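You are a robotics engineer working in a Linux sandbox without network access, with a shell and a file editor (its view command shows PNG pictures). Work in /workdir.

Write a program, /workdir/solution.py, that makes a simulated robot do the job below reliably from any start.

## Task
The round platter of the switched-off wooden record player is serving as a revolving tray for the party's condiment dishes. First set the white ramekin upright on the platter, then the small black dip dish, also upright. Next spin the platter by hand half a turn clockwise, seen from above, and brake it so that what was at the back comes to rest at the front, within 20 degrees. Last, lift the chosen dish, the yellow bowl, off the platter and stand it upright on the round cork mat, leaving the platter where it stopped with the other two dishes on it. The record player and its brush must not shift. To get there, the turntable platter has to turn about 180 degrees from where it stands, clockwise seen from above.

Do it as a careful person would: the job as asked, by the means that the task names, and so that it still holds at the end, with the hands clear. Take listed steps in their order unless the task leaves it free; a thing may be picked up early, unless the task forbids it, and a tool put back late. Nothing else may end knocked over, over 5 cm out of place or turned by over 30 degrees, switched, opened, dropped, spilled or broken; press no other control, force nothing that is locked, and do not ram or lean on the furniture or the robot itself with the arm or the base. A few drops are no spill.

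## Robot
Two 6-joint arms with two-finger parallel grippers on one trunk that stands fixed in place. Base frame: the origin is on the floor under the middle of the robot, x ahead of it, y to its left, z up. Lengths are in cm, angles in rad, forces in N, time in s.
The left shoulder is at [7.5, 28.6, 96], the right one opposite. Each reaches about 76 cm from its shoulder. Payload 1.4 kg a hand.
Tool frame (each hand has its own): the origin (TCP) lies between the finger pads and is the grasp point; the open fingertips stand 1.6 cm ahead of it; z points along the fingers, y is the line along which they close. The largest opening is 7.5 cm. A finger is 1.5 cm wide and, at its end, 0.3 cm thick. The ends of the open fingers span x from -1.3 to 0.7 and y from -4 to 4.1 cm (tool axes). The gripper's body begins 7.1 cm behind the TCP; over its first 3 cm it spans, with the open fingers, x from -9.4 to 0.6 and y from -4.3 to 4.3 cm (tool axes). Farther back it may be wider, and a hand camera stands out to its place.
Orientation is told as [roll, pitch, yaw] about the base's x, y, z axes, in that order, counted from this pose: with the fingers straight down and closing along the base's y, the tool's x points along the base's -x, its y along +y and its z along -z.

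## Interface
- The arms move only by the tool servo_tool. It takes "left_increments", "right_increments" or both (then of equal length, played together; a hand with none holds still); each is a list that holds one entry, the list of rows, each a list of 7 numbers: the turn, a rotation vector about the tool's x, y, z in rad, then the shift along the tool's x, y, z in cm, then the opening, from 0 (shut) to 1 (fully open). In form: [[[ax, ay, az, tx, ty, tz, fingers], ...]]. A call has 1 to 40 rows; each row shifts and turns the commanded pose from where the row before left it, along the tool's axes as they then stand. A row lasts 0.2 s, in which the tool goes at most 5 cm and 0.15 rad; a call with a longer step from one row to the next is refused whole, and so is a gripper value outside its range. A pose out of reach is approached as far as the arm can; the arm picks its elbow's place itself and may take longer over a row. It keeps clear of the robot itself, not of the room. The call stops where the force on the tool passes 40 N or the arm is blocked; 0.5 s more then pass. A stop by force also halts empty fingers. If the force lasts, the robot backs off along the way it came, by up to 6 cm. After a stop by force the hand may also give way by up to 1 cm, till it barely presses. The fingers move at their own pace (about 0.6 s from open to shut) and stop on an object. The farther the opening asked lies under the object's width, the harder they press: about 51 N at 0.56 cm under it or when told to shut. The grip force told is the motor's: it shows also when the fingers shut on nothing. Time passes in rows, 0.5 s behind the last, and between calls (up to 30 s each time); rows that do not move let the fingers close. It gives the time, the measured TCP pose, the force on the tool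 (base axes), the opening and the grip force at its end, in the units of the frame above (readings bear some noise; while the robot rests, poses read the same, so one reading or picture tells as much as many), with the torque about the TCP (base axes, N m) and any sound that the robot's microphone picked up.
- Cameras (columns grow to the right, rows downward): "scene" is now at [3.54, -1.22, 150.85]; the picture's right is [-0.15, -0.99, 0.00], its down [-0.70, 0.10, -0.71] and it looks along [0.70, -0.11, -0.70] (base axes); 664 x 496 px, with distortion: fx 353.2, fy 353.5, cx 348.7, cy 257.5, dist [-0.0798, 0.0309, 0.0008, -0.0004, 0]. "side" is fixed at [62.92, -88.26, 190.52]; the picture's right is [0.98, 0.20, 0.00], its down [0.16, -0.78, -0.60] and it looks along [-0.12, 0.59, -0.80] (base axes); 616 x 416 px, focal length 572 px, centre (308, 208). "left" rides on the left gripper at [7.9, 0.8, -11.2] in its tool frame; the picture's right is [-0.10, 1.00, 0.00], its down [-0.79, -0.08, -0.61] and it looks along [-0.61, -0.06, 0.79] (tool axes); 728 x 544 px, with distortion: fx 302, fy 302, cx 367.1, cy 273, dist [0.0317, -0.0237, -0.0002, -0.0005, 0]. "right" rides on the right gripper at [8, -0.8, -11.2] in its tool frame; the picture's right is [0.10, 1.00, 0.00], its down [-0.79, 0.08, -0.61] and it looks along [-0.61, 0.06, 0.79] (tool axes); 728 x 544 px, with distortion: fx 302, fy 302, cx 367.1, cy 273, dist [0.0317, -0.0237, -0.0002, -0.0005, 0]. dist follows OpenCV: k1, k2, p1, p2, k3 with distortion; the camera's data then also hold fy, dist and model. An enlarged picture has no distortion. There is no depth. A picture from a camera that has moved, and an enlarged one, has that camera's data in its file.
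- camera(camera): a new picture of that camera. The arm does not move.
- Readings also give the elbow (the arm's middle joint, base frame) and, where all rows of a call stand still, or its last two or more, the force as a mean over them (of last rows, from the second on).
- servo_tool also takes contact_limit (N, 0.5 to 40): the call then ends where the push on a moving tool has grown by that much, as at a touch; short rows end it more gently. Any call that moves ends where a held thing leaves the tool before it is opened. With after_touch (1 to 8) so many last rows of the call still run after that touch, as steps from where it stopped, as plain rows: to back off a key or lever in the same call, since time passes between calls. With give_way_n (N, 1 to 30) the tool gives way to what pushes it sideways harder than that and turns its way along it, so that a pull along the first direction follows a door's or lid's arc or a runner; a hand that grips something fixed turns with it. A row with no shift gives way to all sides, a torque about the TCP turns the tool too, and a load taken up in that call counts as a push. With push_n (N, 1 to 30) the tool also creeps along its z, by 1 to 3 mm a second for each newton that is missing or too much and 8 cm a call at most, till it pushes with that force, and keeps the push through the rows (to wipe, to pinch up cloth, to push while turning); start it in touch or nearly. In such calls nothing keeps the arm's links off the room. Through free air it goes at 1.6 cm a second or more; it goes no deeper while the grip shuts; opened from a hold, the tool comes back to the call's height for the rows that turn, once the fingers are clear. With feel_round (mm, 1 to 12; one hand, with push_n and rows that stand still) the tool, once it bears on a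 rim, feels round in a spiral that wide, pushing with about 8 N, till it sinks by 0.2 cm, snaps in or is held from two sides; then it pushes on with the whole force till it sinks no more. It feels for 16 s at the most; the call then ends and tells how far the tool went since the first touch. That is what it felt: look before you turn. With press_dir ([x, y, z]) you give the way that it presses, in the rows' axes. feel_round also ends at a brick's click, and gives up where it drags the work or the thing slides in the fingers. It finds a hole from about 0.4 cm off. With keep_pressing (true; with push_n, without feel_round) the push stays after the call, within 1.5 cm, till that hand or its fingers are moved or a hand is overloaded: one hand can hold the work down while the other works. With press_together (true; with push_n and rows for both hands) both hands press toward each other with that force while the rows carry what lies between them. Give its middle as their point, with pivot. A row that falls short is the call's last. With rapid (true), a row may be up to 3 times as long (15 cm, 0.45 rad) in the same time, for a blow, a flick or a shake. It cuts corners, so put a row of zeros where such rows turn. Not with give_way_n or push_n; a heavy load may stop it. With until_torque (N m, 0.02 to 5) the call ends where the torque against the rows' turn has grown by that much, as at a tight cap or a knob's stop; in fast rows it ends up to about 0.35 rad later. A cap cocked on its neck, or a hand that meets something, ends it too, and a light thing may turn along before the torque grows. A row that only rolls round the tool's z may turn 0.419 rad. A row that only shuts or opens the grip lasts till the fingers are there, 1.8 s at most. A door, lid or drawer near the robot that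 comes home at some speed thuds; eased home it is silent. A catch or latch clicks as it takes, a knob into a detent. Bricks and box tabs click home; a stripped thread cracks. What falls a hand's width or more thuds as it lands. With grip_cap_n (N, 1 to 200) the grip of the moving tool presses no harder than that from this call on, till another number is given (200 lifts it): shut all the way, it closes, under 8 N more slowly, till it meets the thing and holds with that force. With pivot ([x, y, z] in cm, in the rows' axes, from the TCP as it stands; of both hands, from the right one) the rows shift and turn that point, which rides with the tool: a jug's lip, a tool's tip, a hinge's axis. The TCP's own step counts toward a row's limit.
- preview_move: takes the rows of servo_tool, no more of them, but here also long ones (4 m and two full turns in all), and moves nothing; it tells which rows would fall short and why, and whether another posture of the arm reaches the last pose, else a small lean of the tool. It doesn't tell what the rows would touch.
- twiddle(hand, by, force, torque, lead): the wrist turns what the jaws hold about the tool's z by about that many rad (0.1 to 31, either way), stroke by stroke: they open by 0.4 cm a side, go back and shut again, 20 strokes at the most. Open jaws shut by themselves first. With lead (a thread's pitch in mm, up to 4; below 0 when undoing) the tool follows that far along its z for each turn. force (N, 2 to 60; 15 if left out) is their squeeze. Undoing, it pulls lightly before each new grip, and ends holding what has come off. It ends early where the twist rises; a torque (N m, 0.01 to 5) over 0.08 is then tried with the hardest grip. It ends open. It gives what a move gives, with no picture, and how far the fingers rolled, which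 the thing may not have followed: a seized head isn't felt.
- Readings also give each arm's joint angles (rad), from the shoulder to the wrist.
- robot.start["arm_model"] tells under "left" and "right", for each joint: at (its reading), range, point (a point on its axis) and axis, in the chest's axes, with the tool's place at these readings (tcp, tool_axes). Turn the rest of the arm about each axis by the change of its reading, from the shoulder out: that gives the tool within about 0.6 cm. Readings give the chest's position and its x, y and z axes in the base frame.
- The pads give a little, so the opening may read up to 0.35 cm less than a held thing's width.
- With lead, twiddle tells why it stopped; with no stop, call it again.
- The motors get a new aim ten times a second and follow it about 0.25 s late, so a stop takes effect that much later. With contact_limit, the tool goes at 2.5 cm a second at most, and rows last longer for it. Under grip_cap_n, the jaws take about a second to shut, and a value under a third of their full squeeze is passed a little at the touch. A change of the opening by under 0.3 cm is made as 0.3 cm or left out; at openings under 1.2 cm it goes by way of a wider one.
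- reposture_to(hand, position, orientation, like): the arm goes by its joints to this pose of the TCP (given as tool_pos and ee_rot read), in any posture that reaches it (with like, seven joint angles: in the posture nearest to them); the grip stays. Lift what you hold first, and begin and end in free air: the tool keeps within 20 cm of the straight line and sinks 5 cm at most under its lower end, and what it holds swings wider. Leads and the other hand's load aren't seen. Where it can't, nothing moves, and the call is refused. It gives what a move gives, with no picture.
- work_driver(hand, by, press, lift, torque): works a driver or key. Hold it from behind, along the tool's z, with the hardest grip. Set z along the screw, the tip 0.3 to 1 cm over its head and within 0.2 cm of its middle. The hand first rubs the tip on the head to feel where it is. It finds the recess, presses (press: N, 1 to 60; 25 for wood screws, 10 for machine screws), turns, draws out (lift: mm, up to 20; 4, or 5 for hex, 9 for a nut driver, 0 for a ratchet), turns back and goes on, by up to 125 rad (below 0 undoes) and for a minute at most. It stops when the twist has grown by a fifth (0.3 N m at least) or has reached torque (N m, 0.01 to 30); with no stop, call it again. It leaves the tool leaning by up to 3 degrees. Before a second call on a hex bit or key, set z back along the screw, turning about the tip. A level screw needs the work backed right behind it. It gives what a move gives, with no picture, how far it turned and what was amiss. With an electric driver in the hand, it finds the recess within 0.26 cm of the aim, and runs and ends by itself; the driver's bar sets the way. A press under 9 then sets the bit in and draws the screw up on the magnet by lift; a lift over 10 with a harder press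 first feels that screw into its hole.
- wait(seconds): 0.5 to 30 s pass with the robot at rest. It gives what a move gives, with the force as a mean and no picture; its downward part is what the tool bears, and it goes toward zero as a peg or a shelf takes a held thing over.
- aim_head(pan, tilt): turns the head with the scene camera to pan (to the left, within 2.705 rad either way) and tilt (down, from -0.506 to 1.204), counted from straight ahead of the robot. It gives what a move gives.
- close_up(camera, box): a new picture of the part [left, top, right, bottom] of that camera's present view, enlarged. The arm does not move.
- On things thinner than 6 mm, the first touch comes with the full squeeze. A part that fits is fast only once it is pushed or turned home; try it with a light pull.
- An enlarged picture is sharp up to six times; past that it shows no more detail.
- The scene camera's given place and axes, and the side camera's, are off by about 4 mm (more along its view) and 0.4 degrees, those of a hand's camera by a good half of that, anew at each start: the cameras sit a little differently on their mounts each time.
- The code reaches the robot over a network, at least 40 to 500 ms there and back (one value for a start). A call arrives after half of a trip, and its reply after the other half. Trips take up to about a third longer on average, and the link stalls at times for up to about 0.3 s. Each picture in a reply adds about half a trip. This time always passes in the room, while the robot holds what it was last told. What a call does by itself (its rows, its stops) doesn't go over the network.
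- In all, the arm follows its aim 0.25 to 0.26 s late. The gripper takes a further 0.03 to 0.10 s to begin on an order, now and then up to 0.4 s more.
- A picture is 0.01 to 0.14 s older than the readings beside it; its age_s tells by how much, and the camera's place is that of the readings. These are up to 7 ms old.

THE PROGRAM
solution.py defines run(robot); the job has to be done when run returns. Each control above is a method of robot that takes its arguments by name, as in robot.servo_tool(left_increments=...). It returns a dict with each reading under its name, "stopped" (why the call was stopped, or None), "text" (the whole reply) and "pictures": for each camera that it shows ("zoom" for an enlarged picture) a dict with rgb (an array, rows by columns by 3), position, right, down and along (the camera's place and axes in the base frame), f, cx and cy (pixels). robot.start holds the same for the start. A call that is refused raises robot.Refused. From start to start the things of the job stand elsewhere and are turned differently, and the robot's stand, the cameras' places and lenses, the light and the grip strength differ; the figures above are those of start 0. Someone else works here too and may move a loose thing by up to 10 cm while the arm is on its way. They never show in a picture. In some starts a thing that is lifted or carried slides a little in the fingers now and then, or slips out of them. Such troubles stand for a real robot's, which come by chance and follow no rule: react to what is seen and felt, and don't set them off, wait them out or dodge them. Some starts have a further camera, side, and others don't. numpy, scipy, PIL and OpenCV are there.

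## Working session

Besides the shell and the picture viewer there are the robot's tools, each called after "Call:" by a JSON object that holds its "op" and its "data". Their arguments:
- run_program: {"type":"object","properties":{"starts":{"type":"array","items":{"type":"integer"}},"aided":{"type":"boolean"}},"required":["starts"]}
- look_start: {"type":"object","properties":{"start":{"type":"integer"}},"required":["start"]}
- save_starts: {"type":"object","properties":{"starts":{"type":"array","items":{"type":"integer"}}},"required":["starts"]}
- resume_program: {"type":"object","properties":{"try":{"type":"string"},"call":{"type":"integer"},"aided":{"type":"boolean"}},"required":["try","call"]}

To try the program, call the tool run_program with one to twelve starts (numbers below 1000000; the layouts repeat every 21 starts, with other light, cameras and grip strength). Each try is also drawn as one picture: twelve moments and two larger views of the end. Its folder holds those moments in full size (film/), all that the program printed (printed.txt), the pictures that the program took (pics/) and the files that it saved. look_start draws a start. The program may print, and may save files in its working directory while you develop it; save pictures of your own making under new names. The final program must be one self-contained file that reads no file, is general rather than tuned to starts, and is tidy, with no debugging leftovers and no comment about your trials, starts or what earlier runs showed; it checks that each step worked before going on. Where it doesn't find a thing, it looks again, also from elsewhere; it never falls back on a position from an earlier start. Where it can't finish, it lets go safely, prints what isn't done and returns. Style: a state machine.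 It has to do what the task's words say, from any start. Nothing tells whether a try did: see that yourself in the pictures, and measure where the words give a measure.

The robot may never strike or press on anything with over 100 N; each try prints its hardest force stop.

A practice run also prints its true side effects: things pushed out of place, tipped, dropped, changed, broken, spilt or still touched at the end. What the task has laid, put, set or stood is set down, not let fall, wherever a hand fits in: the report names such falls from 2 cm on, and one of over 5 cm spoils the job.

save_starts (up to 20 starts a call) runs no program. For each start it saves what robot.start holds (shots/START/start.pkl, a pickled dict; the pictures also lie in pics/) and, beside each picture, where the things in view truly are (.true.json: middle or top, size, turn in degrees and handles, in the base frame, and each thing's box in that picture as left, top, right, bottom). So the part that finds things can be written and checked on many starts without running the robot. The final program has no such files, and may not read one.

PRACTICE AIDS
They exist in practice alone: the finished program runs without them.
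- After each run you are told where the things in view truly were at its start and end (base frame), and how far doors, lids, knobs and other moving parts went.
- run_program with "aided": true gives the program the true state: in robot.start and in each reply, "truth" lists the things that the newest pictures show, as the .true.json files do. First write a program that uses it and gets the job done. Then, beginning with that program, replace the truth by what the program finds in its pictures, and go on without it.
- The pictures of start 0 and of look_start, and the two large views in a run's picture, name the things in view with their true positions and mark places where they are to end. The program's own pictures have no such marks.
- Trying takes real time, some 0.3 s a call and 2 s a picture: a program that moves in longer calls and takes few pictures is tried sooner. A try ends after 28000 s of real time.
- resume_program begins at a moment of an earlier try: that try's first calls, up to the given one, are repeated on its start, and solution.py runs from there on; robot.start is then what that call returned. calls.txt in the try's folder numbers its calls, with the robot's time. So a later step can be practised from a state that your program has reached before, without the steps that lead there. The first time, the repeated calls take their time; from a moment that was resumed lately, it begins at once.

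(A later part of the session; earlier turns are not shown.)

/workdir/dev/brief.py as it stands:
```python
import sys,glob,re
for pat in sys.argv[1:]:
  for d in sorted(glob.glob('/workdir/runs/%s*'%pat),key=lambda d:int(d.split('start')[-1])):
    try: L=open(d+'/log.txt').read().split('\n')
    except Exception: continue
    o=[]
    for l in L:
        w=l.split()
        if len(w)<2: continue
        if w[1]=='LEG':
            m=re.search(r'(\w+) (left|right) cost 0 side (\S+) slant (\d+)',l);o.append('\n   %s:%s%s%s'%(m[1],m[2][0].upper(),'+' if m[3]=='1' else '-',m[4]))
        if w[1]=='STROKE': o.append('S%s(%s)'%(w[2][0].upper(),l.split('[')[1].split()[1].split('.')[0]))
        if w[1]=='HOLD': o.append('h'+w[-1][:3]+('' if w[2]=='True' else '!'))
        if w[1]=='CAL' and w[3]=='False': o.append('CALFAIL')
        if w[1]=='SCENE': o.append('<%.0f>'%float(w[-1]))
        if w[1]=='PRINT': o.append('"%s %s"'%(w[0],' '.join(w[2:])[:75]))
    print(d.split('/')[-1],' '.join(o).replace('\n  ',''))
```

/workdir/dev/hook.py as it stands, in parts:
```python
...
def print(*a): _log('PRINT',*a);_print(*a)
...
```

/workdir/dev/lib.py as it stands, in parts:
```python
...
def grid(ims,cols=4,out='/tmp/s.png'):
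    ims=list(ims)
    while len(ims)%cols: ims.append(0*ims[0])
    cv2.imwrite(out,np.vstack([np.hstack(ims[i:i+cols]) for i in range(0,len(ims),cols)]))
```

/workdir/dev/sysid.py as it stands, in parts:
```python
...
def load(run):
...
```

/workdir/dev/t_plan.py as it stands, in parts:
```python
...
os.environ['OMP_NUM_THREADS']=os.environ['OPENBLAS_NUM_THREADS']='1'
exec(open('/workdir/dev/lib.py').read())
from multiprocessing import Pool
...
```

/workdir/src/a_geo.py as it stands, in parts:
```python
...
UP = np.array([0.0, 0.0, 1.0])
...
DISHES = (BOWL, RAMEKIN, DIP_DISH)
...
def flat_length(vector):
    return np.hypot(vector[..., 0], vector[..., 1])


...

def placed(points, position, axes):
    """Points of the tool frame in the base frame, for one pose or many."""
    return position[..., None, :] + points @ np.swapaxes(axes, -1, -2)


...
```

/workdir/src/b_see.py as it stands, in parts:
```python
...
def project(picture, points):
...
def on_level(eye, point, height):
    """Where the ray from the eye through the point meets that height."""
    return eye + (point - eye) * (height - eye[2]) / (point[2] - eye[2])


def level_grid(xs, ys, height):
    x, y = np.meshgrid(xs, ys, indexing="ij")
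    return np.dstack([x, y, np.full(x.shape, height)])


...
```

Call:
{"op": "run_program", "data": {"starts": [8,21,22,23,24,25]}}

```text
start 8: the program ran to its end; ended at 260 s after 113 calls; force stops 0; side effects: none; picture: runs/024_start8/film.png
truly, at the start (base frame, cm): ramekin middle [49.6, -27.3, 76.1], turned -148.0 degrees; turntable mat top [63.0, 14.5, 81.8], turned 90.0 degrees; dip dish middle [56.7, -40.5, 75.2], turned -79.0 degrees; turntable platter middle [63.0, 14.5, 81.0], turned to -0.0 degrees (shut 0.0, open 360.0); olive bowl middle [70.5, 12.0, 84.0], turned 90.0 degrees; cork record rest middle [70.0, -23.0, 74.6], turned 90.0 degrees; record brush middle [58.1, 38.7, 76.1], turned -37.0 degrees; record player middle [63.0, 10.0, 78.4], turned -90.0 degrees; record speed dial middle [50.5, -6.5, 80.9], turned to 0.0 degrees (shut 0.0, open 120.0)
truly, at the end (base frame, cm): ramekin middle [66.9, 9.0, 83.9], turned 55.0 degrees; turntable mat top [63.0, 14.5, 81.8], turned -88.0 degrees; dip dish middle [67.0, 21.9, 83.0], turned 111.0 degrees; turntable platter middle [63.0, 14.5, 81.0], turned to 178.5 degrees (shut 0.0, open 360.0); olive bowl middle [69.9, -22.9, 77.4], turned -134.0 degrees; cork record rest middle [70.0, -23.0, 74.6], turned 90.0 degrees; record brush middle [58.1, 38.7, 76.1], turned -37.0 degrees; record player middle [63.0, 10.0, 78.4], turned -90.0 degrees
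truly, parts that move: turntable platter turns from 0 (shut) to 360 (open) degrees: -0 at the start, -0 to 179.5 on the way, 178.5 at the end; record speed dial turns from 0 (shut) to 120 (open) degrees: 0 at the start, 0 to 0 on the way, 0 at the end; sideboard top drawer slides from 0 (shut) to 288 (open) mm: 0 at the start, 0 to 0 on the way, 0 at the end; cue lever turns from 0 (shut) to 60 (open) degrees: 59.9 at the start, 59.5 to 59.9 on the way, 59.5 at the end; tone arm turns from 0 (shut) to 28 (open) degrees: 0 at the start, 0 to 0 on the way, 0 at the end; arm lift slides from 0 (shut) to 8 (open) mm: 8 at the start, 7.9 to 8 on the way, 7.9 at the end; sideboard third drawer slides from 0 (shut) to 288 (open) mm: 0 at the start, 0 to 0 on the way, 0 at the end; diffuser key slides from 0 (shut) to 3 (open) mm: -0 at the start, -0 to -0 on the way, -0 at the end
TOUCH_PLATTER: the hand does not see the platter as expected
Done; the platter has turned 178 degrees.

start 21: the program ran to its end; ended at 273 s after 132 calls; force stops 0; side effects: none; picture: runs/024_start21/film.png
truly, at the start (base frame, cm): ramekin middle [52.6, -17.9, 76.1], turned 166.0 degrees; turntable mat top [63.0, 14.5, 81.8], turned 90.0 degrees; dip dish middle [49.1, -35.0, 75.2], turned 144.0 degrees; turntable platter middle [63.0, 14.5, 81.0], turned to -0.0 degrees (shut 0.0, open 360.0); olive bowl middle [70.5, 12.0, 84.0], turned 90.0 degrees; cork record rest middle [71.5, -25.8, 74.6], turned -78.0 degrees; record brush middle [60.7, 38.3, 76.1], turned 15.0 degrees; record player middle [63.0, 10.0, 78.4], turned -90.0 degrees; record speed dial middle [50.5, -6.5, 80.9], turned to 0.0 degrees (shut 0.0, open 120.0)
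truly, at the end (base frame, cm): ramekin middle [71.0, 12.9, 83.9], turned 0.0 degrees; turntable mat top [63.0, 14.5, 81.8], turned -88.0 degrees; dip dish middle [67.0, 21.6, 83.0], turned -35.0 degrees; turntable platter middle [63.0, 14.5, 81.0], turned to 178.3 degrees (shut 0.0, open 360.0); olive bowl middle [71.2, -25.8, 77.4], turned -126.0 degrees; cork record rest middle [71.5, -25.8, 74.6], turned -78.0 degrees; record brush middle [60.7, 38.3, 76.1], turned 15.0 degrees; record player middle [63.0, 10.0, 78.4], turned -90.0 degrees
truly, parts that move: turntable platter turns from 0 (shut) to 360 (open) degrees: -0 at the start, -0.8 to 180.1 on the way, 178.3 at the end; record speed dial turns from 0 (shut) to 120 (open) degrees: 0 at the start, 0 to 0 on the way, 0 at the end; cue lever turns from 0 (shut) to 60 (open) degrees: 59.9 at the start, 59.4 to 59.9 on the way, 59.4 at the end; tone arm turns from 0 (shut) to 28 (open) degrees: 0 at the start, 0 to 0 on the way, 0 at the end; arm lift slides from 0 (shut) to 8 (open) mm: 8 at the start, 7.9 to 8 on the way, 7.9 at the end; sideboard top drawer slides from 0 (shut) to 288 (open) mm: 0 at the start, 0 to 0 on the way, 0 at the end; sideboard third drawer slides from 0 (shut) to 288 (open) mm: 0 at the start, 0 to 0 on the way, 0 at the end; diffuser key slides from 0 (shut) to 3 (open) mm: -0 at the start, -0 to -0 on the way, -0 at the end
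Done; the platter has turned 177 degrees.

start 22: the program ran to its end; ended at 301 s after 149 calls; force stops 0; side effects: none; picture: runs/024_start22/film.png
truly, at the start (base frame, cm): ramekin middle [52.0, -7.0, 76.1], turned 90.0 degrees; turntable mat top [63.0, 24.5, 81.8], turned 90.0 degrees; dip dish middle [50.3, -22.1, 75.2], turned 146.0 degrees; turntable platter middle [63.0, 24.5, 81.0], turned to -0.0 degrees (shut 0.0, open 360.0); olive bowl middle [70.5, 22.0, 84.0], turned 90.0 degrees; cork record rest middle [69.8, -16.3, 74.6], turned -106.0 degrees; record brush middle [58.5, 49.0, 76.1], turned -175.0 degrees; record player middle [63.0, 20.0, 78.4], turned -90.0 degrees; record speed dial middle [50.5, 3.5, 80.9], turned to 0.0 degrees (shut 0.0, open 120.0); cue lever middle [67.3, 0.5, 83.9], turned to 59.9 degrees (shut 0.0, open 60.0); tone arm middle [69.3, 4.5, 84.5], turned to 0.0 degrees (shut 0.0, open 28.0); diffuser key middle [62.3, -57.0, 76.4], slid to -0.0 (shut 0.0, open 0.3)
truly, at the end (base frame, cm): ramekin middle [64.5, 16.8, 83.9], turned -41.0 degrees; turntable mat top [63.0, 24.5, 81.8], turned -89.0 degrees; dip dish middle [71.3, 23.9, 83.0], turned 8.0 degrees; turntable platter middle [63.0, 24.5, 81.0], turned to 179.2 degrees (shut 0.0, open 360.0); olive bowl middle [69.7, -16.4, 77.4], turned -132.0 degrees; cork record rest middle [69.8, -16.3, 74.6], turned -106.0 degrees; record brush middle [58.5, 49.0, 76.1], turned -175.0 degrees; record player middle [63.0, 20.0, 78.4], turned -90.0 degrees; diffuser key middle [62.3, -57.0, 76.4], slid to -0.0 (shut 0.0, open 0.3)
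truly, parts that move: turntable platter turns from 0 (shut) to 360 (open) degrees: -0 at the start, -1.5 to 179.7 on the way, 179.2 at the end; record speed dial turns from 0 (shut) to 120 (open) degrees: 0 at the start, 0 to 0 on the way, 0 at the end; cue lever turns from 0 (shut) to 60 (open) degrees: 59.9 at the start, 59.5 to 59.9 on the way, 59.5 at the end; tone arm turns from 0 (shut) to 28 (open) degrees: 0 at the start, 0 to 0 on the way, 0 at the end; diffuser key slides from 0 (shut) to 3 (open) mm: -0 at the start, -0 to -0 on the way, -0 at the end; arm lift slides from 0 (shut) to 8 (open) mm: 8 at the start, 7.9 to 8 on the way, 7.9 at the end; sideboard top drawer slides from 0 (shut) to 288 (open) mm: 0 at the start, 0 to 0 on the way, 0 at the end; sideboard third drawer slides from 0 (shut) to 288 (open) mm: 0 at the start, 0 to 0 on the way, 0 at the end
Done; the platter has turned 179 degrees.

start 23: the program ran to its end; ended at 245 s after 106 calls; force stops 0; side effects: none; picture: runs/024_start23/film.png
truly, at the start (base frame, cm): ramekin middle [52.0, -12.0, 76.1], turned 90.0 degrees; turntable mat top [63.0, 19.5, 81.8], turned 90.0 degrees; dip dish middle [52.2, -22.1, 75.2], turned 7.0 degrees; turntable platter middle [63.0, 19.5, 81.0], turned to -0.0 degrees (shut 0.0, open 360.0); olive bowl middle [70.5, 17.0, 84.0], turned 90.0 degrees; cork record rest middle [71.6, -24.3, 74.6], turned -113.0 degrees; record brush middle [61.9, 41.2, 76.1], turned -160.0 degrees; record player middle [63.0, 15.0, 78.4], turned -90.0 degrees; record speed dial middle [50.5, -1.5, 80.9], turned to 0.0 degrees (shut 0.0, open 120.0); cue lever middle [67.3, -4.5, 83.9], turned to 59.9 degrees (shut 0.0, open 60.0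); tone arm middle [69.3, -0.5, 84.5], turned to 0.0 degrees (shut 0.0, open 28.0)
truly, at the end (base frame, cm): ramekin middle [64.8, 11.6, 83.9], turned -67.0 degrees; turntable mat top [63.0, 19.5, 81.8], turned -91.0 degrees; dip dish middle [70.9, 24.8, 83.0], turned -166.0 degrees; turntable platter middle [63.0, 19.5, 81.0], turned to 181.1 degrees (shut 0.0, open 360.0); olive bowl middle [71.9, -24.3, 77.4], turned -130.0 degrees; cork record rest middle [71.6, -24.3, 74.6], turned -113.0 degrees; record brush middle [61.9, 41.2, 76.1], turned -160.0 degrees; record player middle [63.0, 15.0, 78.4], turned -90.0 degrees
truly, parts that move: turntable platter turns from 0 (shut) to 360 (open) degrees: -0 at the start, -0 to 181.3 on the way, 181.1 at the end; record speed dial turns from 0 (shut) to 120 (open) degrees: 0 at the start, 0 to 0 on the way, 0 at the end; cue lever turns from 0 (shut) to 60 (open) degrees: 59.9 at the start, 59.5 to 59.9 on the way, 59.5 at the end; tone arm turns from 0 (shut) to 28 (open) degrees: 0 at the start, 0 to 0 on the way, 0 at the end; arm lift slides from 0 (shut) to 8 (open) mm: 8 at the start, 7.9 to 8 on the way, 7.9 at the end; sideboard top drawer slides from 0 (shut) to 288 (open) mm: 0 at the start, 0 to 0 on the way, 0 at the end; sideboard third drawer slides from 0 (shut) to 288 (open) mm: 0 at the start, 0 to 0 on the way, 0 at the end; diffuser key slides from 0 (shut) to 3 (open) mm: -0 at the start, -0 to -0 on the way, -0 at the end
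Done; the platter has turned 180 degrees.

start 24: the program ran to its end; ended at 320 s after 145 calls; force stops 0; side effects: none; picture: runs/024_start24/film.png
truly, at the start (base frame, cm): ramekin middle [52.0, -12.0, 76.1], turned 90.0 degrees; turntable mat top [63.0, 19.5, 81.8], turned 90.0 degrees; dip dish middle [50.7, -21.5, 75.2], turned 101.0 degrees; turntable platter middle [63.0, 19.5, 81.0], turned to -0.0 degrees (shut 0.0, open 360.0); olive bowl middle [70.5, 17.0, 84.0], turned 90.0 degrees; cork record rest middle [69.7, -23.8, 74.6], turned -17.0 degrees; record brush middle [62.2, 44.8, 76.1], turned -170.0 degrees; record player middle [63.0, 15.0, 78.4], turned -90.0 degrees; record speed dial middle [50.5, -1.5, 80.9], turned to 0.0 degrees (shut 0.0, open 120.0); cue lever middle [67.3, -4.5, 83.9], turned to 59.9 degrees (shut 0.0, open 60.0); tone arm middle [69.3, -0.5, 84.5], turned to 0.0 degrees (shut 0.0, open 28.0)
truly, at the end (base frame, cm): ramekin middle [71.9, 21.2, 83.9], turned -68.0 degrees; turntable mat top [63.0, 19.5, 81.8], turned -84.0 degrees; dip dish middle [67.0, 12.5, 83.0], turned -25.0 degrees; turntable platter middle [63.0, 19.5, 81.0], turned to 173.7 degrees (shut 0.0, open 360.0); olive bowl middle [69.3, -23.5, 77.4], turned -109.0 degrees; cork record rest middle [69.7, -23.8, 74.6], turned -17.0 degrees; record brush middle [62.2, 44.8, 76.1], turned -170.0 degrees; record player middle [63.0, 15.0, 78.4], turned -90.0 degrees
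truly, parts that move: turntable platter turns from 0 (shut) to 360 (open) degrees: -0 at the start, -1.1 to 174.4 on the way, 173.7 at the end; record speed dial turns from 0 (shut) to 120 (open) degrees: 0 at the start, 0 to 0 on the way, 0 at the end; cue lever turns from 0 (shut) to 60 (open) degrees: 59.9 at the start, 59.5 to 59.9 on the way, 59.5 at the end; tone arm turns from 0 (shut) to 28 (open) degrees: 0 at the start, 0 to 0 on the way, 0 at the end; arm lift slides from 0 (shut) to 8 (open) mm: 8 at the start, 7.9 to 8 on the way, 7.9 at the end; sideboard top drawer slides from 0 (shut) to 288 (open) mm: 0 at the start, 0 to 0 on the way, 0 at the end; sideboard third drawer slides from 0 (shut) to 288 (open) mm: 0 at the start, 0 to 0 on the way, 0 at the end; diffuser key slides from 0 (shut) to 3 (open) mm: -0 at the start, -0 to -0 on the way, -0 at the end
APPROACH: the white ramekin is not under the fingers
Done; the platter has turned 173 degrees.

start 25: the program ran to its end; ended at 324 s after 154 calls; force stops 0; side effects: none; picture: runs/024_start25/film.png
truly, at the start (base frame, cm): ramekin middle [57.0, -17.0, 76.1], turned 90.0 degrees; turntable mat top [68.0, 14.5, 81.8], turned 90.0 degrees; dip dish middle [58.7, -34.4, 75.2], turned -146.0 degrees; turntable platter middle [68.0, 14.5, 81.0], turned to -0.0 degrees (shut 0.0, open 360.0); olive bowl middle [75.5, 12.0, 84.0], turned 90.0 degrees; cork record rest middle [76.7, -23.8, 74.6], turned 94.0 degrees; record brush middle [56.7, 36.8, 76.1], turned -171.0 degrees; record player middle [68.0, 10.0, 78.4], turned -90.0 degrees; record speed dial middle [55.5, -6.5, 80.9], turned to 0.0 degrees (shut 0.0, open 120.0)
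truly, at the end (base frame, cm): ramekin middle [77.5, 14.2, 83.9], turned -106.0 degrees; turntable mat top [68.0, 14.5, 81.8], turned -87.0 degrees; dip dish middle [73.3, 22.3, 83.0], turned 41.0 degrees; turntable platter middle [68.0, 14.5, 81.0], turned to 176.7 degrees (shut 0.0, open 360.0); olive bowl middle [76.7, -23.8, 77.4], turned -119.0 degrees; cork record rest middle [76.7, -23.8, 74.6], turned 94.0 degrees; record brush middle [56.7, 36.8, 76.1], turned -171.0 degrees; record player middle [68.0, 10.0, 78.4], turned -90.0 degrees
truly, parts that move: turntable platter turns from 0 (shut) to 360 (open) degrees: -0 at the start, -0 to 177.1 on the way, 176.7 at the end; record speed dial turns from 0 (shut) to 120 (open) degrees: 0 at the start, 0 to 0 on the way, 0 at the end; cue lever turns from 0 (shut) to 60 (open) degrees: 59.9 at the start, 59.4 to 59.9 on the way, 59.4 at the end; tone arm turns from 0 (shut) to 28 (open) degrees: 0 at the start, 0 to 0 on the way, 0 at the end; arm lift slides from 0 (shut) to 8 (open) mm: 8 at the start, 7.9 to 8 on the way, 7.9 at the end; sideboard top drawer slides from 0 (shut) to 288 (open) mm: 0 at the start, 0 to 0 on the way, 0 at the end; sideboard third drawer slides from 0 (shut) to 288 (open) mm: 0 at the start, 0 to 0 on the way, 0 at the end; record cupboard door turns from 0 (shut) to 100 (open) degrees: 0 at the start, 0 to 0 on the way, 0 at the end
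The white ramekin has slid in the fingers; it is set down and taken anew.
Done; the platter has turned 176 degrees.
```

```bash
cd /workdir && python3 dev/brief.py 024
```

```text
024_start8 <0>  ramekin:R-58 h2.6 h2.6 h2.5 <-4>  dish:R-47 h1.5 h1.5 h1.0 <-3> SL(-54) CALFAIL "146.0 TOUCH_PLATTER: the hand does not see the platter as expected" <-105> SL(-73) <-180>  bowl:R-40 h2.1 h2.0 h1.9 <-178> "259.1 Done; the platter has turned 178 degrees."
024_start21 <0>  ramekin:R-58 h2.8 h2.8 h2.6 <-0>  dish:R-47 h1.6 h1.6 h1.6 <0> SL(-33) <-34> SL(-88) <-120> SL(-57) <-179>  bowl:R-40 h2.2 h2.1 h2.1 <-177> "272.8 Done; the platter has turned 177 degrees."
024_start22 <0>  ramekin:L-32 h3.1 h3.1 h2.9 <-0>  dish:L+53 h1.5 h1.3 h1.4 <-0> SL(-122) <-116> SL(-61) <-179>  bowl:L+32 h1.8 h1.8 h1.7 CALFAIL <-178>  bowl:R-32 h2.3 h2.3 h2.3 <-179> "300.4 Done; the platter has turned 179 degrees."
024_start23 <0>  ramekin:L-47 h3.0 h2.9 h3.0 <-0>  dish:R-53 h1.5 h1.5 h1.5 <-0> SL(-177) <-180>  bowl:R-53 h2.1 h2.0 h1.9 <-180> "243.4 Done; the platter has turned 180 degrees."
024_start24 <0>  ramekin:L-40 CALFAIL "30.1 APPROACH: the white ramekin is not under the fingers" <-0>  ramekin:R-32 h3.1 h3.0 h3.0 <-0>  ramekin:R-63 h2.1 h2.1 h1.9 <-0>  dish:L+53 h1.5 h1.6 h1.6 <-0> SL(-177) <-173>  bowl:R-53 h2.1 h2.1 h2.0 <-173> "319.6 Done; the platter has turned 173 degrees."
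024_start25 <0>  ramekin:R-63 h2.2! "37.4 The white ramekin has slid in the fingers; it is set down and taken anew." <-0>  ramekin:R-63 h2.2 h2.1 h2.1 <-3>  dish:R-53 h1.9 h1.8 h1.7 <-3> SL(-32) <-37> SL(-86) <-116> SL(-61) <-177>  bowl:R-53 h2.1 h2.1 h1.9 <-176> "323.4 Done; the platter has turned 176 degrees."
```

```bash
cd /workdir && grep -v -- '->' runs/024_start8/log.txt | grep -v held_well | grep -B17 -A9 'PRINT TOUCH' | cut -c1-200 | sed 's/  */ /g'; python3 - <<'E'
import pickle,cv2,numpy as np
o=pickle.load(open('/workdir/runs/024_start8/out.pkl','rb'))
print([(s['t'],s['npic']) for s in o['scenes']])
n=o['scenes'][2]['npic']
ims=[cv2.resize(o['pics'][i]['rgb'][...,::-1],(560,420)) for i in (n-1,n,n+2)]
cv2.imwrite('/tmp/s.png',np.hstack(ims))
E
sed -n 50,72p runs/024_start8/calls.txt | tr '\n' ';'
```

```text
 104.8 HOLD True bite 1.56
 112.6 r rows 30 [ 57.51 4.14 87.93] Fz 2.0 open 0.27 58.9 err [-0.17 0.05 0.35] 0.7
 112.6 HOLD True bite 1.07
 112.6 fit#79 calibrate<carry sup 0.57 d [-0.35 -0.43 0.16] rot [ 0.68 -1.44 1.55]
 112.6 CAL right True shift [-0.38 -0.07 -0.05] twist [ 0.73 -0.46 -1.36]
 123.8 r rows 10 [ 57.7 3.92 84.56] Fz 1.0 open 0.27 59.7 err [ 0.04 -0.08 -0.05] 0.5
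 125.0 r rows 2 [ 57.74 3.77 84.28] Fz 2.3 open 0.26 59.0 bear -0.24 rose -0.28 load 0.08
 126.3 r rows 2 [ 57.67 3.83 84.23] Fz 2.2 open 0.26 59.0 bear -0.64 rose -0.05 load -0.58
 127.5 r rows 2 [ 57.64 3.95 84.32] Fz -1.4 open 0.27 59.0 
 128.9 r rows 2 [ 57.67 3.87 84.31] Fz -1.2 open 2.37 0.0 
 131.9 r rows 11 [ 57.57 3.48 89.32] Fz -2.7 open 2.37 0.0 err [-0.02 -0.02 -0.15] 0.2
 138.4 r rows 28 [ 25.08 -46.02 99. ] Fz 2.9 open 2.37 0.0 err [-0.04 0.09 -0.01] 0.4
 138.4 SCENE [ 63.19 14.17 81.4 ] yaw -0.0 mat [ 70.06 -23.38 74.8 ] bowl [ 70.41 11.25 81.4 ] 0; ramekin [ 55.11 16.09 81.4 ] 0; dish [ 58.79 7.12 81.4 ] 0; angle -2.6
 138.4 STROKE left 11.5 [204. -54.8 40.11 34.38]
 146.0 l rows 21 [ 52.03 9.54 90.62] Fz -0.6 open 0.0 45.4 err [-0.1 0.16 0.11] 0.2
 146.0 fit#84 calibrate<touch_platter sup 0.28 d [-0.31 -0.09 1.74] rot [-2.11 -0.85 0.49]
 146.0 CAL left False shift [ 0. 0. 0.] twist [ 0. 0. 0.]
 146.0 PRINT TOUCH_PLATTER: the hand does not see the platter as expected
 149.2 l rows 1 [ 52.06 9.53 90.63] Fz -0.4 open 0.0 44.7 
 150.9 l rows 4 [ 52.77 9.24 91.51] Fz -1.0 open 0.0 44.9 bear 1.65 rose 0.88 load 0.12
 152.5 l rows 4 [ 52.63 9.27 92.35] Fz -2.7 open 0.0 45.2 err [-0.14 0.03 -0.16] 0.2
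 157.8 l rows 22 [ 25.2 46.09 99.13] Fz 2.3 open 0.0 45.3 err [ 0.08 -0.02 0.12] 0.1
 157.8 SCENE [ 63.19 14.17 81.4 ] yaw -0.0 mat [ 70.01 -23.38 74.8 ] bowl [ 58.76 7.46 81.4 ] 0; ramekin [ 69.62 16.4 81.4 ] 0; dish [ 57.33 20.03 81.4 ] 0; angle -104.9
 157.8 STROKE left 11.5 [180. -73.13 40.11 -34.38]
 166.4 l rows 24 [ 51.48 14.82 90.52] Fz 0.3 open 0.0 45.2 err [ 0.13 0.19 0.01] 0.3
 166.4 fit#92 calibrate<touch_platter sup 0.77 d [ 0.59 -0.44 -0.2 ] rot [ 1.19 -2.95 -3.09]
 166.4 CAL left True shift [-0.6 0.41 0.22] twist [-1.19 2.95 3.09]
[(7.3, 3), (77.3, 14), (138.4, 25), (157.8, 28), (191.9, 31), (259.1, 42)]
50 104.8 s servo_tool;51 105.2 s camera;52 112.6 s servo_tool;53 112.8 s camera;54 113.7 s close_up;55 114.3 s close_up;56 123.8 s servo_tool;57 125.0 s servo_tool;58 126.3 s servo_tool;59 127.5 s servo_tool;60 128.9 s servo_tool;61 131.9 s servo_tool;62 138.4 s servo_tool;63 138.7 s close_up;64 139.3 s close_up;65 146.0 s servo_tool;66 146.3 s camera;67 149.2 s servo_tool;68 150.9 s servo_tool;69 152.5 s servo_tool;70 157.8 s servo_tool;71 158.0 s close_up;72 158.6 s close_up;
```

View /tmp/s.png

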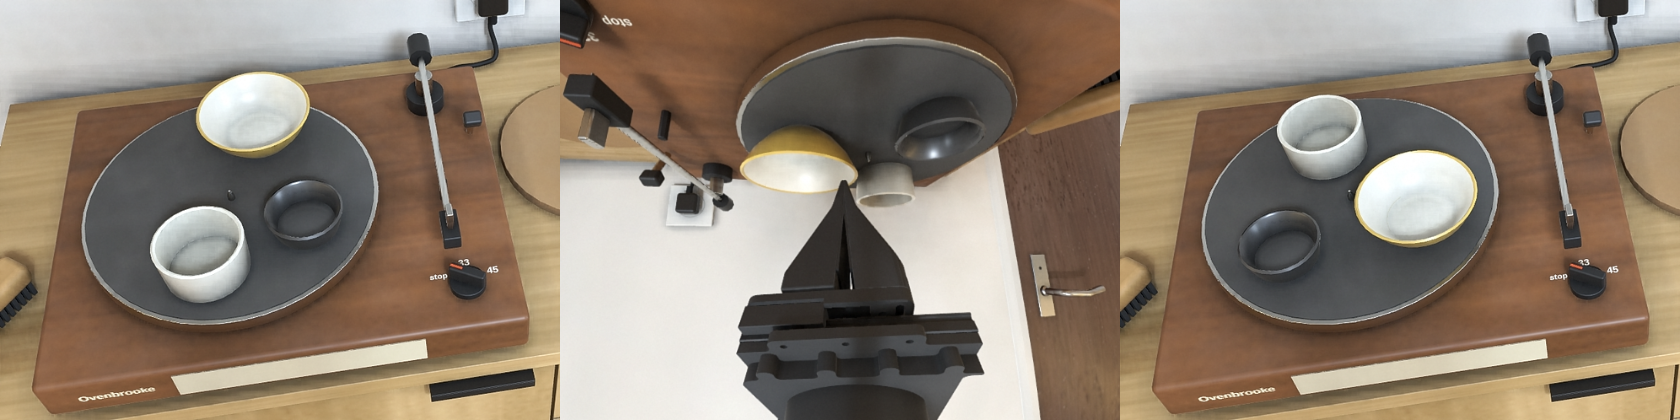

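```bash
cd /workdir && cat > dev/tex.py <<'E'
exec(open('/workdir/dev/lib.py').read())
CACHE='/tmp/tex.pkl'
if not os.path.exists(CACHE):
    A=[]
    for r in sorted(glob.glob('runs/02*/out.pkl')):
        try: o=pickle.load(open(r,'rb'));sc=o['scenes']
        except Exception: continue
        ang=[float(l.split()[-1]) for l in open(r.replace('out.pkl','log.txt')) if 'SCENE' in l]
        A.append((r.split('/')[1],[(o['pics'][s['npic']-1],s,a) for s,a in zip(sc,ang)]))
    pickle.dump(A,open(CACHE,'wb'))
A=pickle.load(open(CACHE,'rb'))
S1,S2,M=map(float,sys.argv[1:4])
def grain(pic,s):
    g=s['platter']+level_grid(*[np.linspace(-13,13,131)]*2,0.)
    eye=pic['position'];r=flat_length(g-s['platter']);bare=(r<13)&(r>1.5)
    for d in DISHES:
        f=s['dishes'].get(d.name)
        for h in (0,d.height): bare&=flat_length(g-on_level(eye,f+h*UP,s['platter'][2]))>d.radius+M
    uv=project(pic,g);im=np.log(cv2.remap(cv2.GaussianBlur(pic['rgb'].mean(-1).astype(np.float32),(0,0),1),uv,None,cv2.INTER_LINEAR)+5)
    w=bare.astype(np.float32)
    bl=lambda sg:cv2.GaussianBlur(im*w,(0,0),sg)/(cv2.GaussianBlur(w,(0,0),sg)+1e-6)
    x=(bl(S1)-bl(S2))*w
    return np.tanh(x/(2*np.median(np.abs(x[bare]))))
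ims=[];E=[];Z=[]
for name,L in A:
    G=[grain(p,s) for p,s,a in L];out=[]
    rot=np.array([cv2.warpAffine(G[0],cv2.getRotationMatrix2D((65,65),k,1),(131,131)) for k in range(360)])
    for g,(p,s,a) in list(zip(G,L))[1:]:
        c=np.tensordot(rot,g,2)/np.sqrt(np.tensordot(rot**2,1.*(g!=0),2)*np.tensordot(1.*(rot!=0),g*g,2));k=c.argmax()
        e=(k-a+180)%360-180;sec=np.roll(c,-k)[15:-15].max();E.append(e);Z.append(c[k]-sec)
        out.append('%+.0f(%.2f/%.2f)'%(e,c[k],sec))
    if len(sys.argv)>4: print(name,*out)
    ims+=[cv2.resize(np.uint8(128+120*g),None,fx=2,fy=2) for g in (G[0],G[-2])]
print(len(E),'bad',np.sum(np.abs(E)>6),'margin',np.percentile(Z,[0,10,50]))
grid(ims[:12],6)
E
python3 dev/tex.py 1 4 1.0 v; for p in "0.7 2.5 1" "1.5 4 1" "1 2 1" "1.5 7 1" "1 3 0.5"; do echo $p; python3 dev/tex.py $p; done
```

```text
020_start4 +2(0.65/0.10) +1(0.56/0.19) +100(0.26/0.24) +119(0.36/0.25) +179(0.32/0.19) -2(0.17/0.11)
020_start9 -0(0.56/0.12) +1(0.41/0.18) -1(0.39/0.18) -1(0.30/0.10)
021_start0 +0(0.82/0.15) +0(0.71/0.16) +0(0.64/0.18) -0(0.51/0.22) -1(0.49/0.25) -1(0.53/0.20) -1(0.43/0.14)
021_start1 +1(0.63/0.18) -0(0.53/0.18) +0(0.50/0.24) -3(0.40/0.13) -2(0.30/0.11) -1(0.29/0.09)
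021_start10 +0(0.64/0.14) +1(0.45/0.13) -0(0.49/0.15) -0(0.28/0.15)
021_start2 +0(0.75/0.21) -1(0.57/0.18) -0(0.50/0.20) +0(0.43/0.18) -0(0.33/0.16)
021_start3 -0(0.76/0.16) -0(0.76/0.14) +0(0.59/0.17) -0(0.48/0.19) -2(0.41/0.22) -1(0.32/0.15)
021_start5 -0(0.55/0.16) +2(0.42/0.17) -0(0.43/0.25) -1(0.32/0.17) -0(0.31/0.15) -1(0.32/0.17) -1(0.32/0.16)
021_start6 +0(0.71/0.11) +0(0.58/0.16) +1(0.49/0.14) -1(0.52/0.12) +0(0.34/0.08)
021_start7 -0(0.59/0.09) +0(0.47/0.14) -0(0.42/0.15) -0(0.34/0.11)
024_start21 +0(0.70/0.17) -0(0.58/0.20) -0(0.50/0.22) +0(0.44/0.29) -2(0.52/0.21) -2(0.38/0.18)
024_start22 +0(0.71/0.16) +0(0.58/0.16) +0(0.66/0.15) -1(0.44/0.18) -0(0.43/0.11) -0(0.45/0.12)
024_start23 +0(0.64/0.13) +0(0.51/0.20) -2(0.33/0.23) -2(0.25/0.12)
024_start24 +0(0.93/0.10) +0(0.90/0.12) +0(0.78/0.12) +0(0.69/0.20) -2(0.52/0.21) -1(0.46/0.12)
024_start25 +0(0.88/0.10) +1(0.81/0.16) +1(0.73/0.17) +0(0.57/0.13) +0(0.60/0.15) +0(0.57/0.18) -1(0.45/0.15)
024_start8 +0(0.79/0.16) -0(0.73/0.16) +1(0.61/0.21) -0(0.61/0.19) -0(0.46/0.18)
88 bad 3 margin [ 0.03  0.15  0.33]
0.7 2.5 1
88 bad 3 margin [ 0.01  0.1   0.24]
1.5 4 1
88 bad 3 margin [ 0.03  0.15  0.34]
1 2 1
88 bad 3 margin [ 0.01  0.09  0.22]
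1.5 7 1
88 bad 6 margin [ 0.    0.06  0.33]
1 3 0.5
88 bad 3 margin [ 0.    0.13  0.26]
```

View /tmp/s.png

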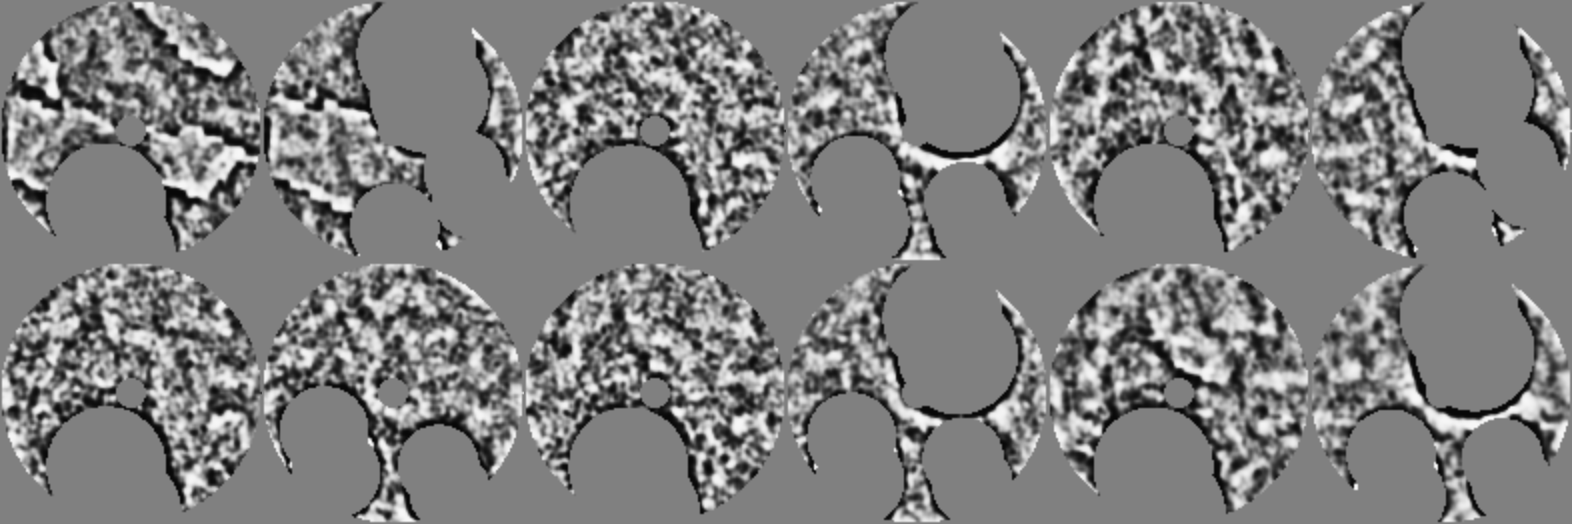

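```bash
cd /workdir && python3 - <<'E'
s=open('dev/tex.py').read()
s=s.replace("return np.tanh(x/(2*np.median(np.abs(x[bare]))))","e=cv2.GaussianBlur(x*x,(0,0),2.5);u=np.percentile(e[bare],35);return np.clip(x/np.sqrt(u)/2/(1+(e/u/float(os.environ.get('Q',3)))**2),-1,1)")
open('dev/tex.py','w').write(s)
E
python3 dev/tex.py 1.2 4 1.0 v | head -3; for q in 2 3 5; do Q=$q python3 dev/tex.py 1.2 4 1.0; done;  Q=3 python3 dev/tex.py 1.5 5 0.8
grep -v -- '->' runs/024_start25/log.txt | grep -B12 -A1 'PRINT The white' | cut -c1-200 | sed 's/  */ /g'
grep -B3 'CAL.*False' runs/024_start22/log.txt | cut -c1-200 | sed 's/  */ /g'; grep -B6 'CAL.*False' runs/024_start24/log.txt | cut -c1-200 | sed 's/  */ /g'; grep SCENE runs/024_start24/log.txt | head -3 | sed 's/  */ /g'
```

```text
020_start4 +0(0.59/0.14) +0(0.50/0.16) +36(0.29/0.21) +119(0.25/0.22) -1(0.22/0.16) -1(0.17/0.13)
020_start9 -0(0.56/0.15) +1(0.45/0.13) -1(0.33/0.15) -0(0.26/0.14)
021_start0 +0(0.79/0.11) +0(0.67/0.15) +0(0.62/0.15) -0(0.44/0.17) -1(0.46/0.20) -1(0.49/0.24) -1(0.39/0.12)
88 bad 2 margin [ 0.01  0.1   0.28]
88 bad 2 margin [ 0.03  0.12  0.31]
88 bad 3 margin [ 0.04  0.15  0.33]
88 bad 6 margin [ 0.01  0.11  0.3 ]
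 20.5 fit#30 calibrate<approach sup 0.78 d [ 0.64 0.18 -1.42] rot [ 0.22 1.54 0. ]
 20.5 CAL right True shift [-0.67 -0.18 1.4 ] twist [-0.22 -1.54 0. ]
 29.3 r rows 8 [ 57.99 -20.51 82.2 ] Fz 1.8 open 3.21 0.0 err [ 0.07 0.04 0.23] 0.5
 29.3 fit#31 calibrate<approach sup 0.91 d [ 0.13 -0.03 0.08] rot [-0.3 0.31 0.01]
 29.3 CAL right True shift [-0.8 -0.15 1.31] twist [ 0.08 -1.85 -0. ]
 32.8 r rows 12 [ 57.92 -20.32 77.57] Fz 3.6 open 3.21 0.1 err [ 0.04 -0.03 -0.11] 0.4
 34.1 r rows 2 [ 57.96 -20.22 77.63] Fz 3.1 open 1.25 56.4 
 35.5 r rows 4 [ 58.95 -20.07 79.11] Fz -4.0 open 0.51 56.1 bear 2.40 rose 1.48 load 0.70
 37.4 r rows 6 [ 57.42 -20.46 79.74] Fz -4.1 open 0.51 55.9 err [-0.46 -0.17 -0.74] 0.9
 37.4 fit#32 best_of<held_well<hold_is_safe sup 0.59 d [ 1.12 0.37 -0.22] rot [-0.56 -9.61 0.1 ]
 37.4 fit#33 best_of<held_well<hold_is_safe sup 0.80 d [ 0.91 0.25 0.99] rot [ 0.6 -13.58 0.08]
 37.4 HOLD False bite 2.27
 37.4 PRINT The white ramekin has slid in the fingers; it is set down and taken anew.
 40.5 r rows 9 [ 56.95 -20.54 78.17] Fz 1.4 open 0.49 56.2 err [-0.04 0. -0.05] 0.7
 221.7 fit#94 best_of<held_well<carry sup 0.72 d [ 0.12 -0.07 -0.01] rot [ 0.97 1.04 0.06]
 221.7 HOLD True bite 1.78
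 221.7 fit#116 calibrate<carry sup 0.64 d [ 2.84 -1.05 -1.19] rot [-0.61 2.37 -0.88]
 221.7 CAL left False shift [-0.49 -0.39 -1.01] twist [ 1.16 4.64 -0.81]
 7.0 -> APPROACH
 23.7 l rows 32 [ 49.05 -12.77 85.61] Fz 2.0 open 3.24 0.0 err [ 0.25 -0.1 0.24] 0.7
 23.7 fit#18 calibrate<approach sup 0.84 d [-0.84 -1. -0.37] rot [-2.91 -0.57 0. ]
 23.7 CAL left True shift [ 0.85 0.98 0.41] twist [ 2.91 0.57 0. ]
 30.1 l rows 8 [ 49.91 -13.65 81.75] Fz 0.6 open 3.24 0.1 err [ 0.1 0.27 -0.01] 0.6
 30.1 fit#19 calibrate<approach sup 0.25 d [-0.37 0.34 -0.03] rot [-0.23 0.57 -0.03]
 30.1 CAL left False shift [ 0.85 0.98 0.41] twist [ 2.91 0.57 0. ]
 7.0 SCENE [ 63.5 19.84 82.45] yaw 0.3 mat [ 70.26 -23.14 75.85] bowl [ 70.84 17.35 82.45] 0; ramekin [ 52.68 -11.5 74.65] 0; dish [ 51.25 -21.03 74.65] 0; angle 0.0
 44.2 SCENE [ 63.5 19.84 82.45] yaw 0.3 mat [ 70.24 -23.13 75.85] bowl [ 70.83 17.33 82.45] 0; ramekin [ 59.09 -11.79 74.65] 0; dish [ 51.16 -20.99 74.65] 0; angle -0.1
 96.1 SCENE [ 63.5 19.84 82.45] yaw 0.3 mat [ 70.25 -23.13 75.85] bowl [ 70.83 17.32 82.45] 0; ramekin [ 53.32 -29.82 74.65] 0; dish [ 51.25 -20.91 74.65] 0; angle -0.2
```

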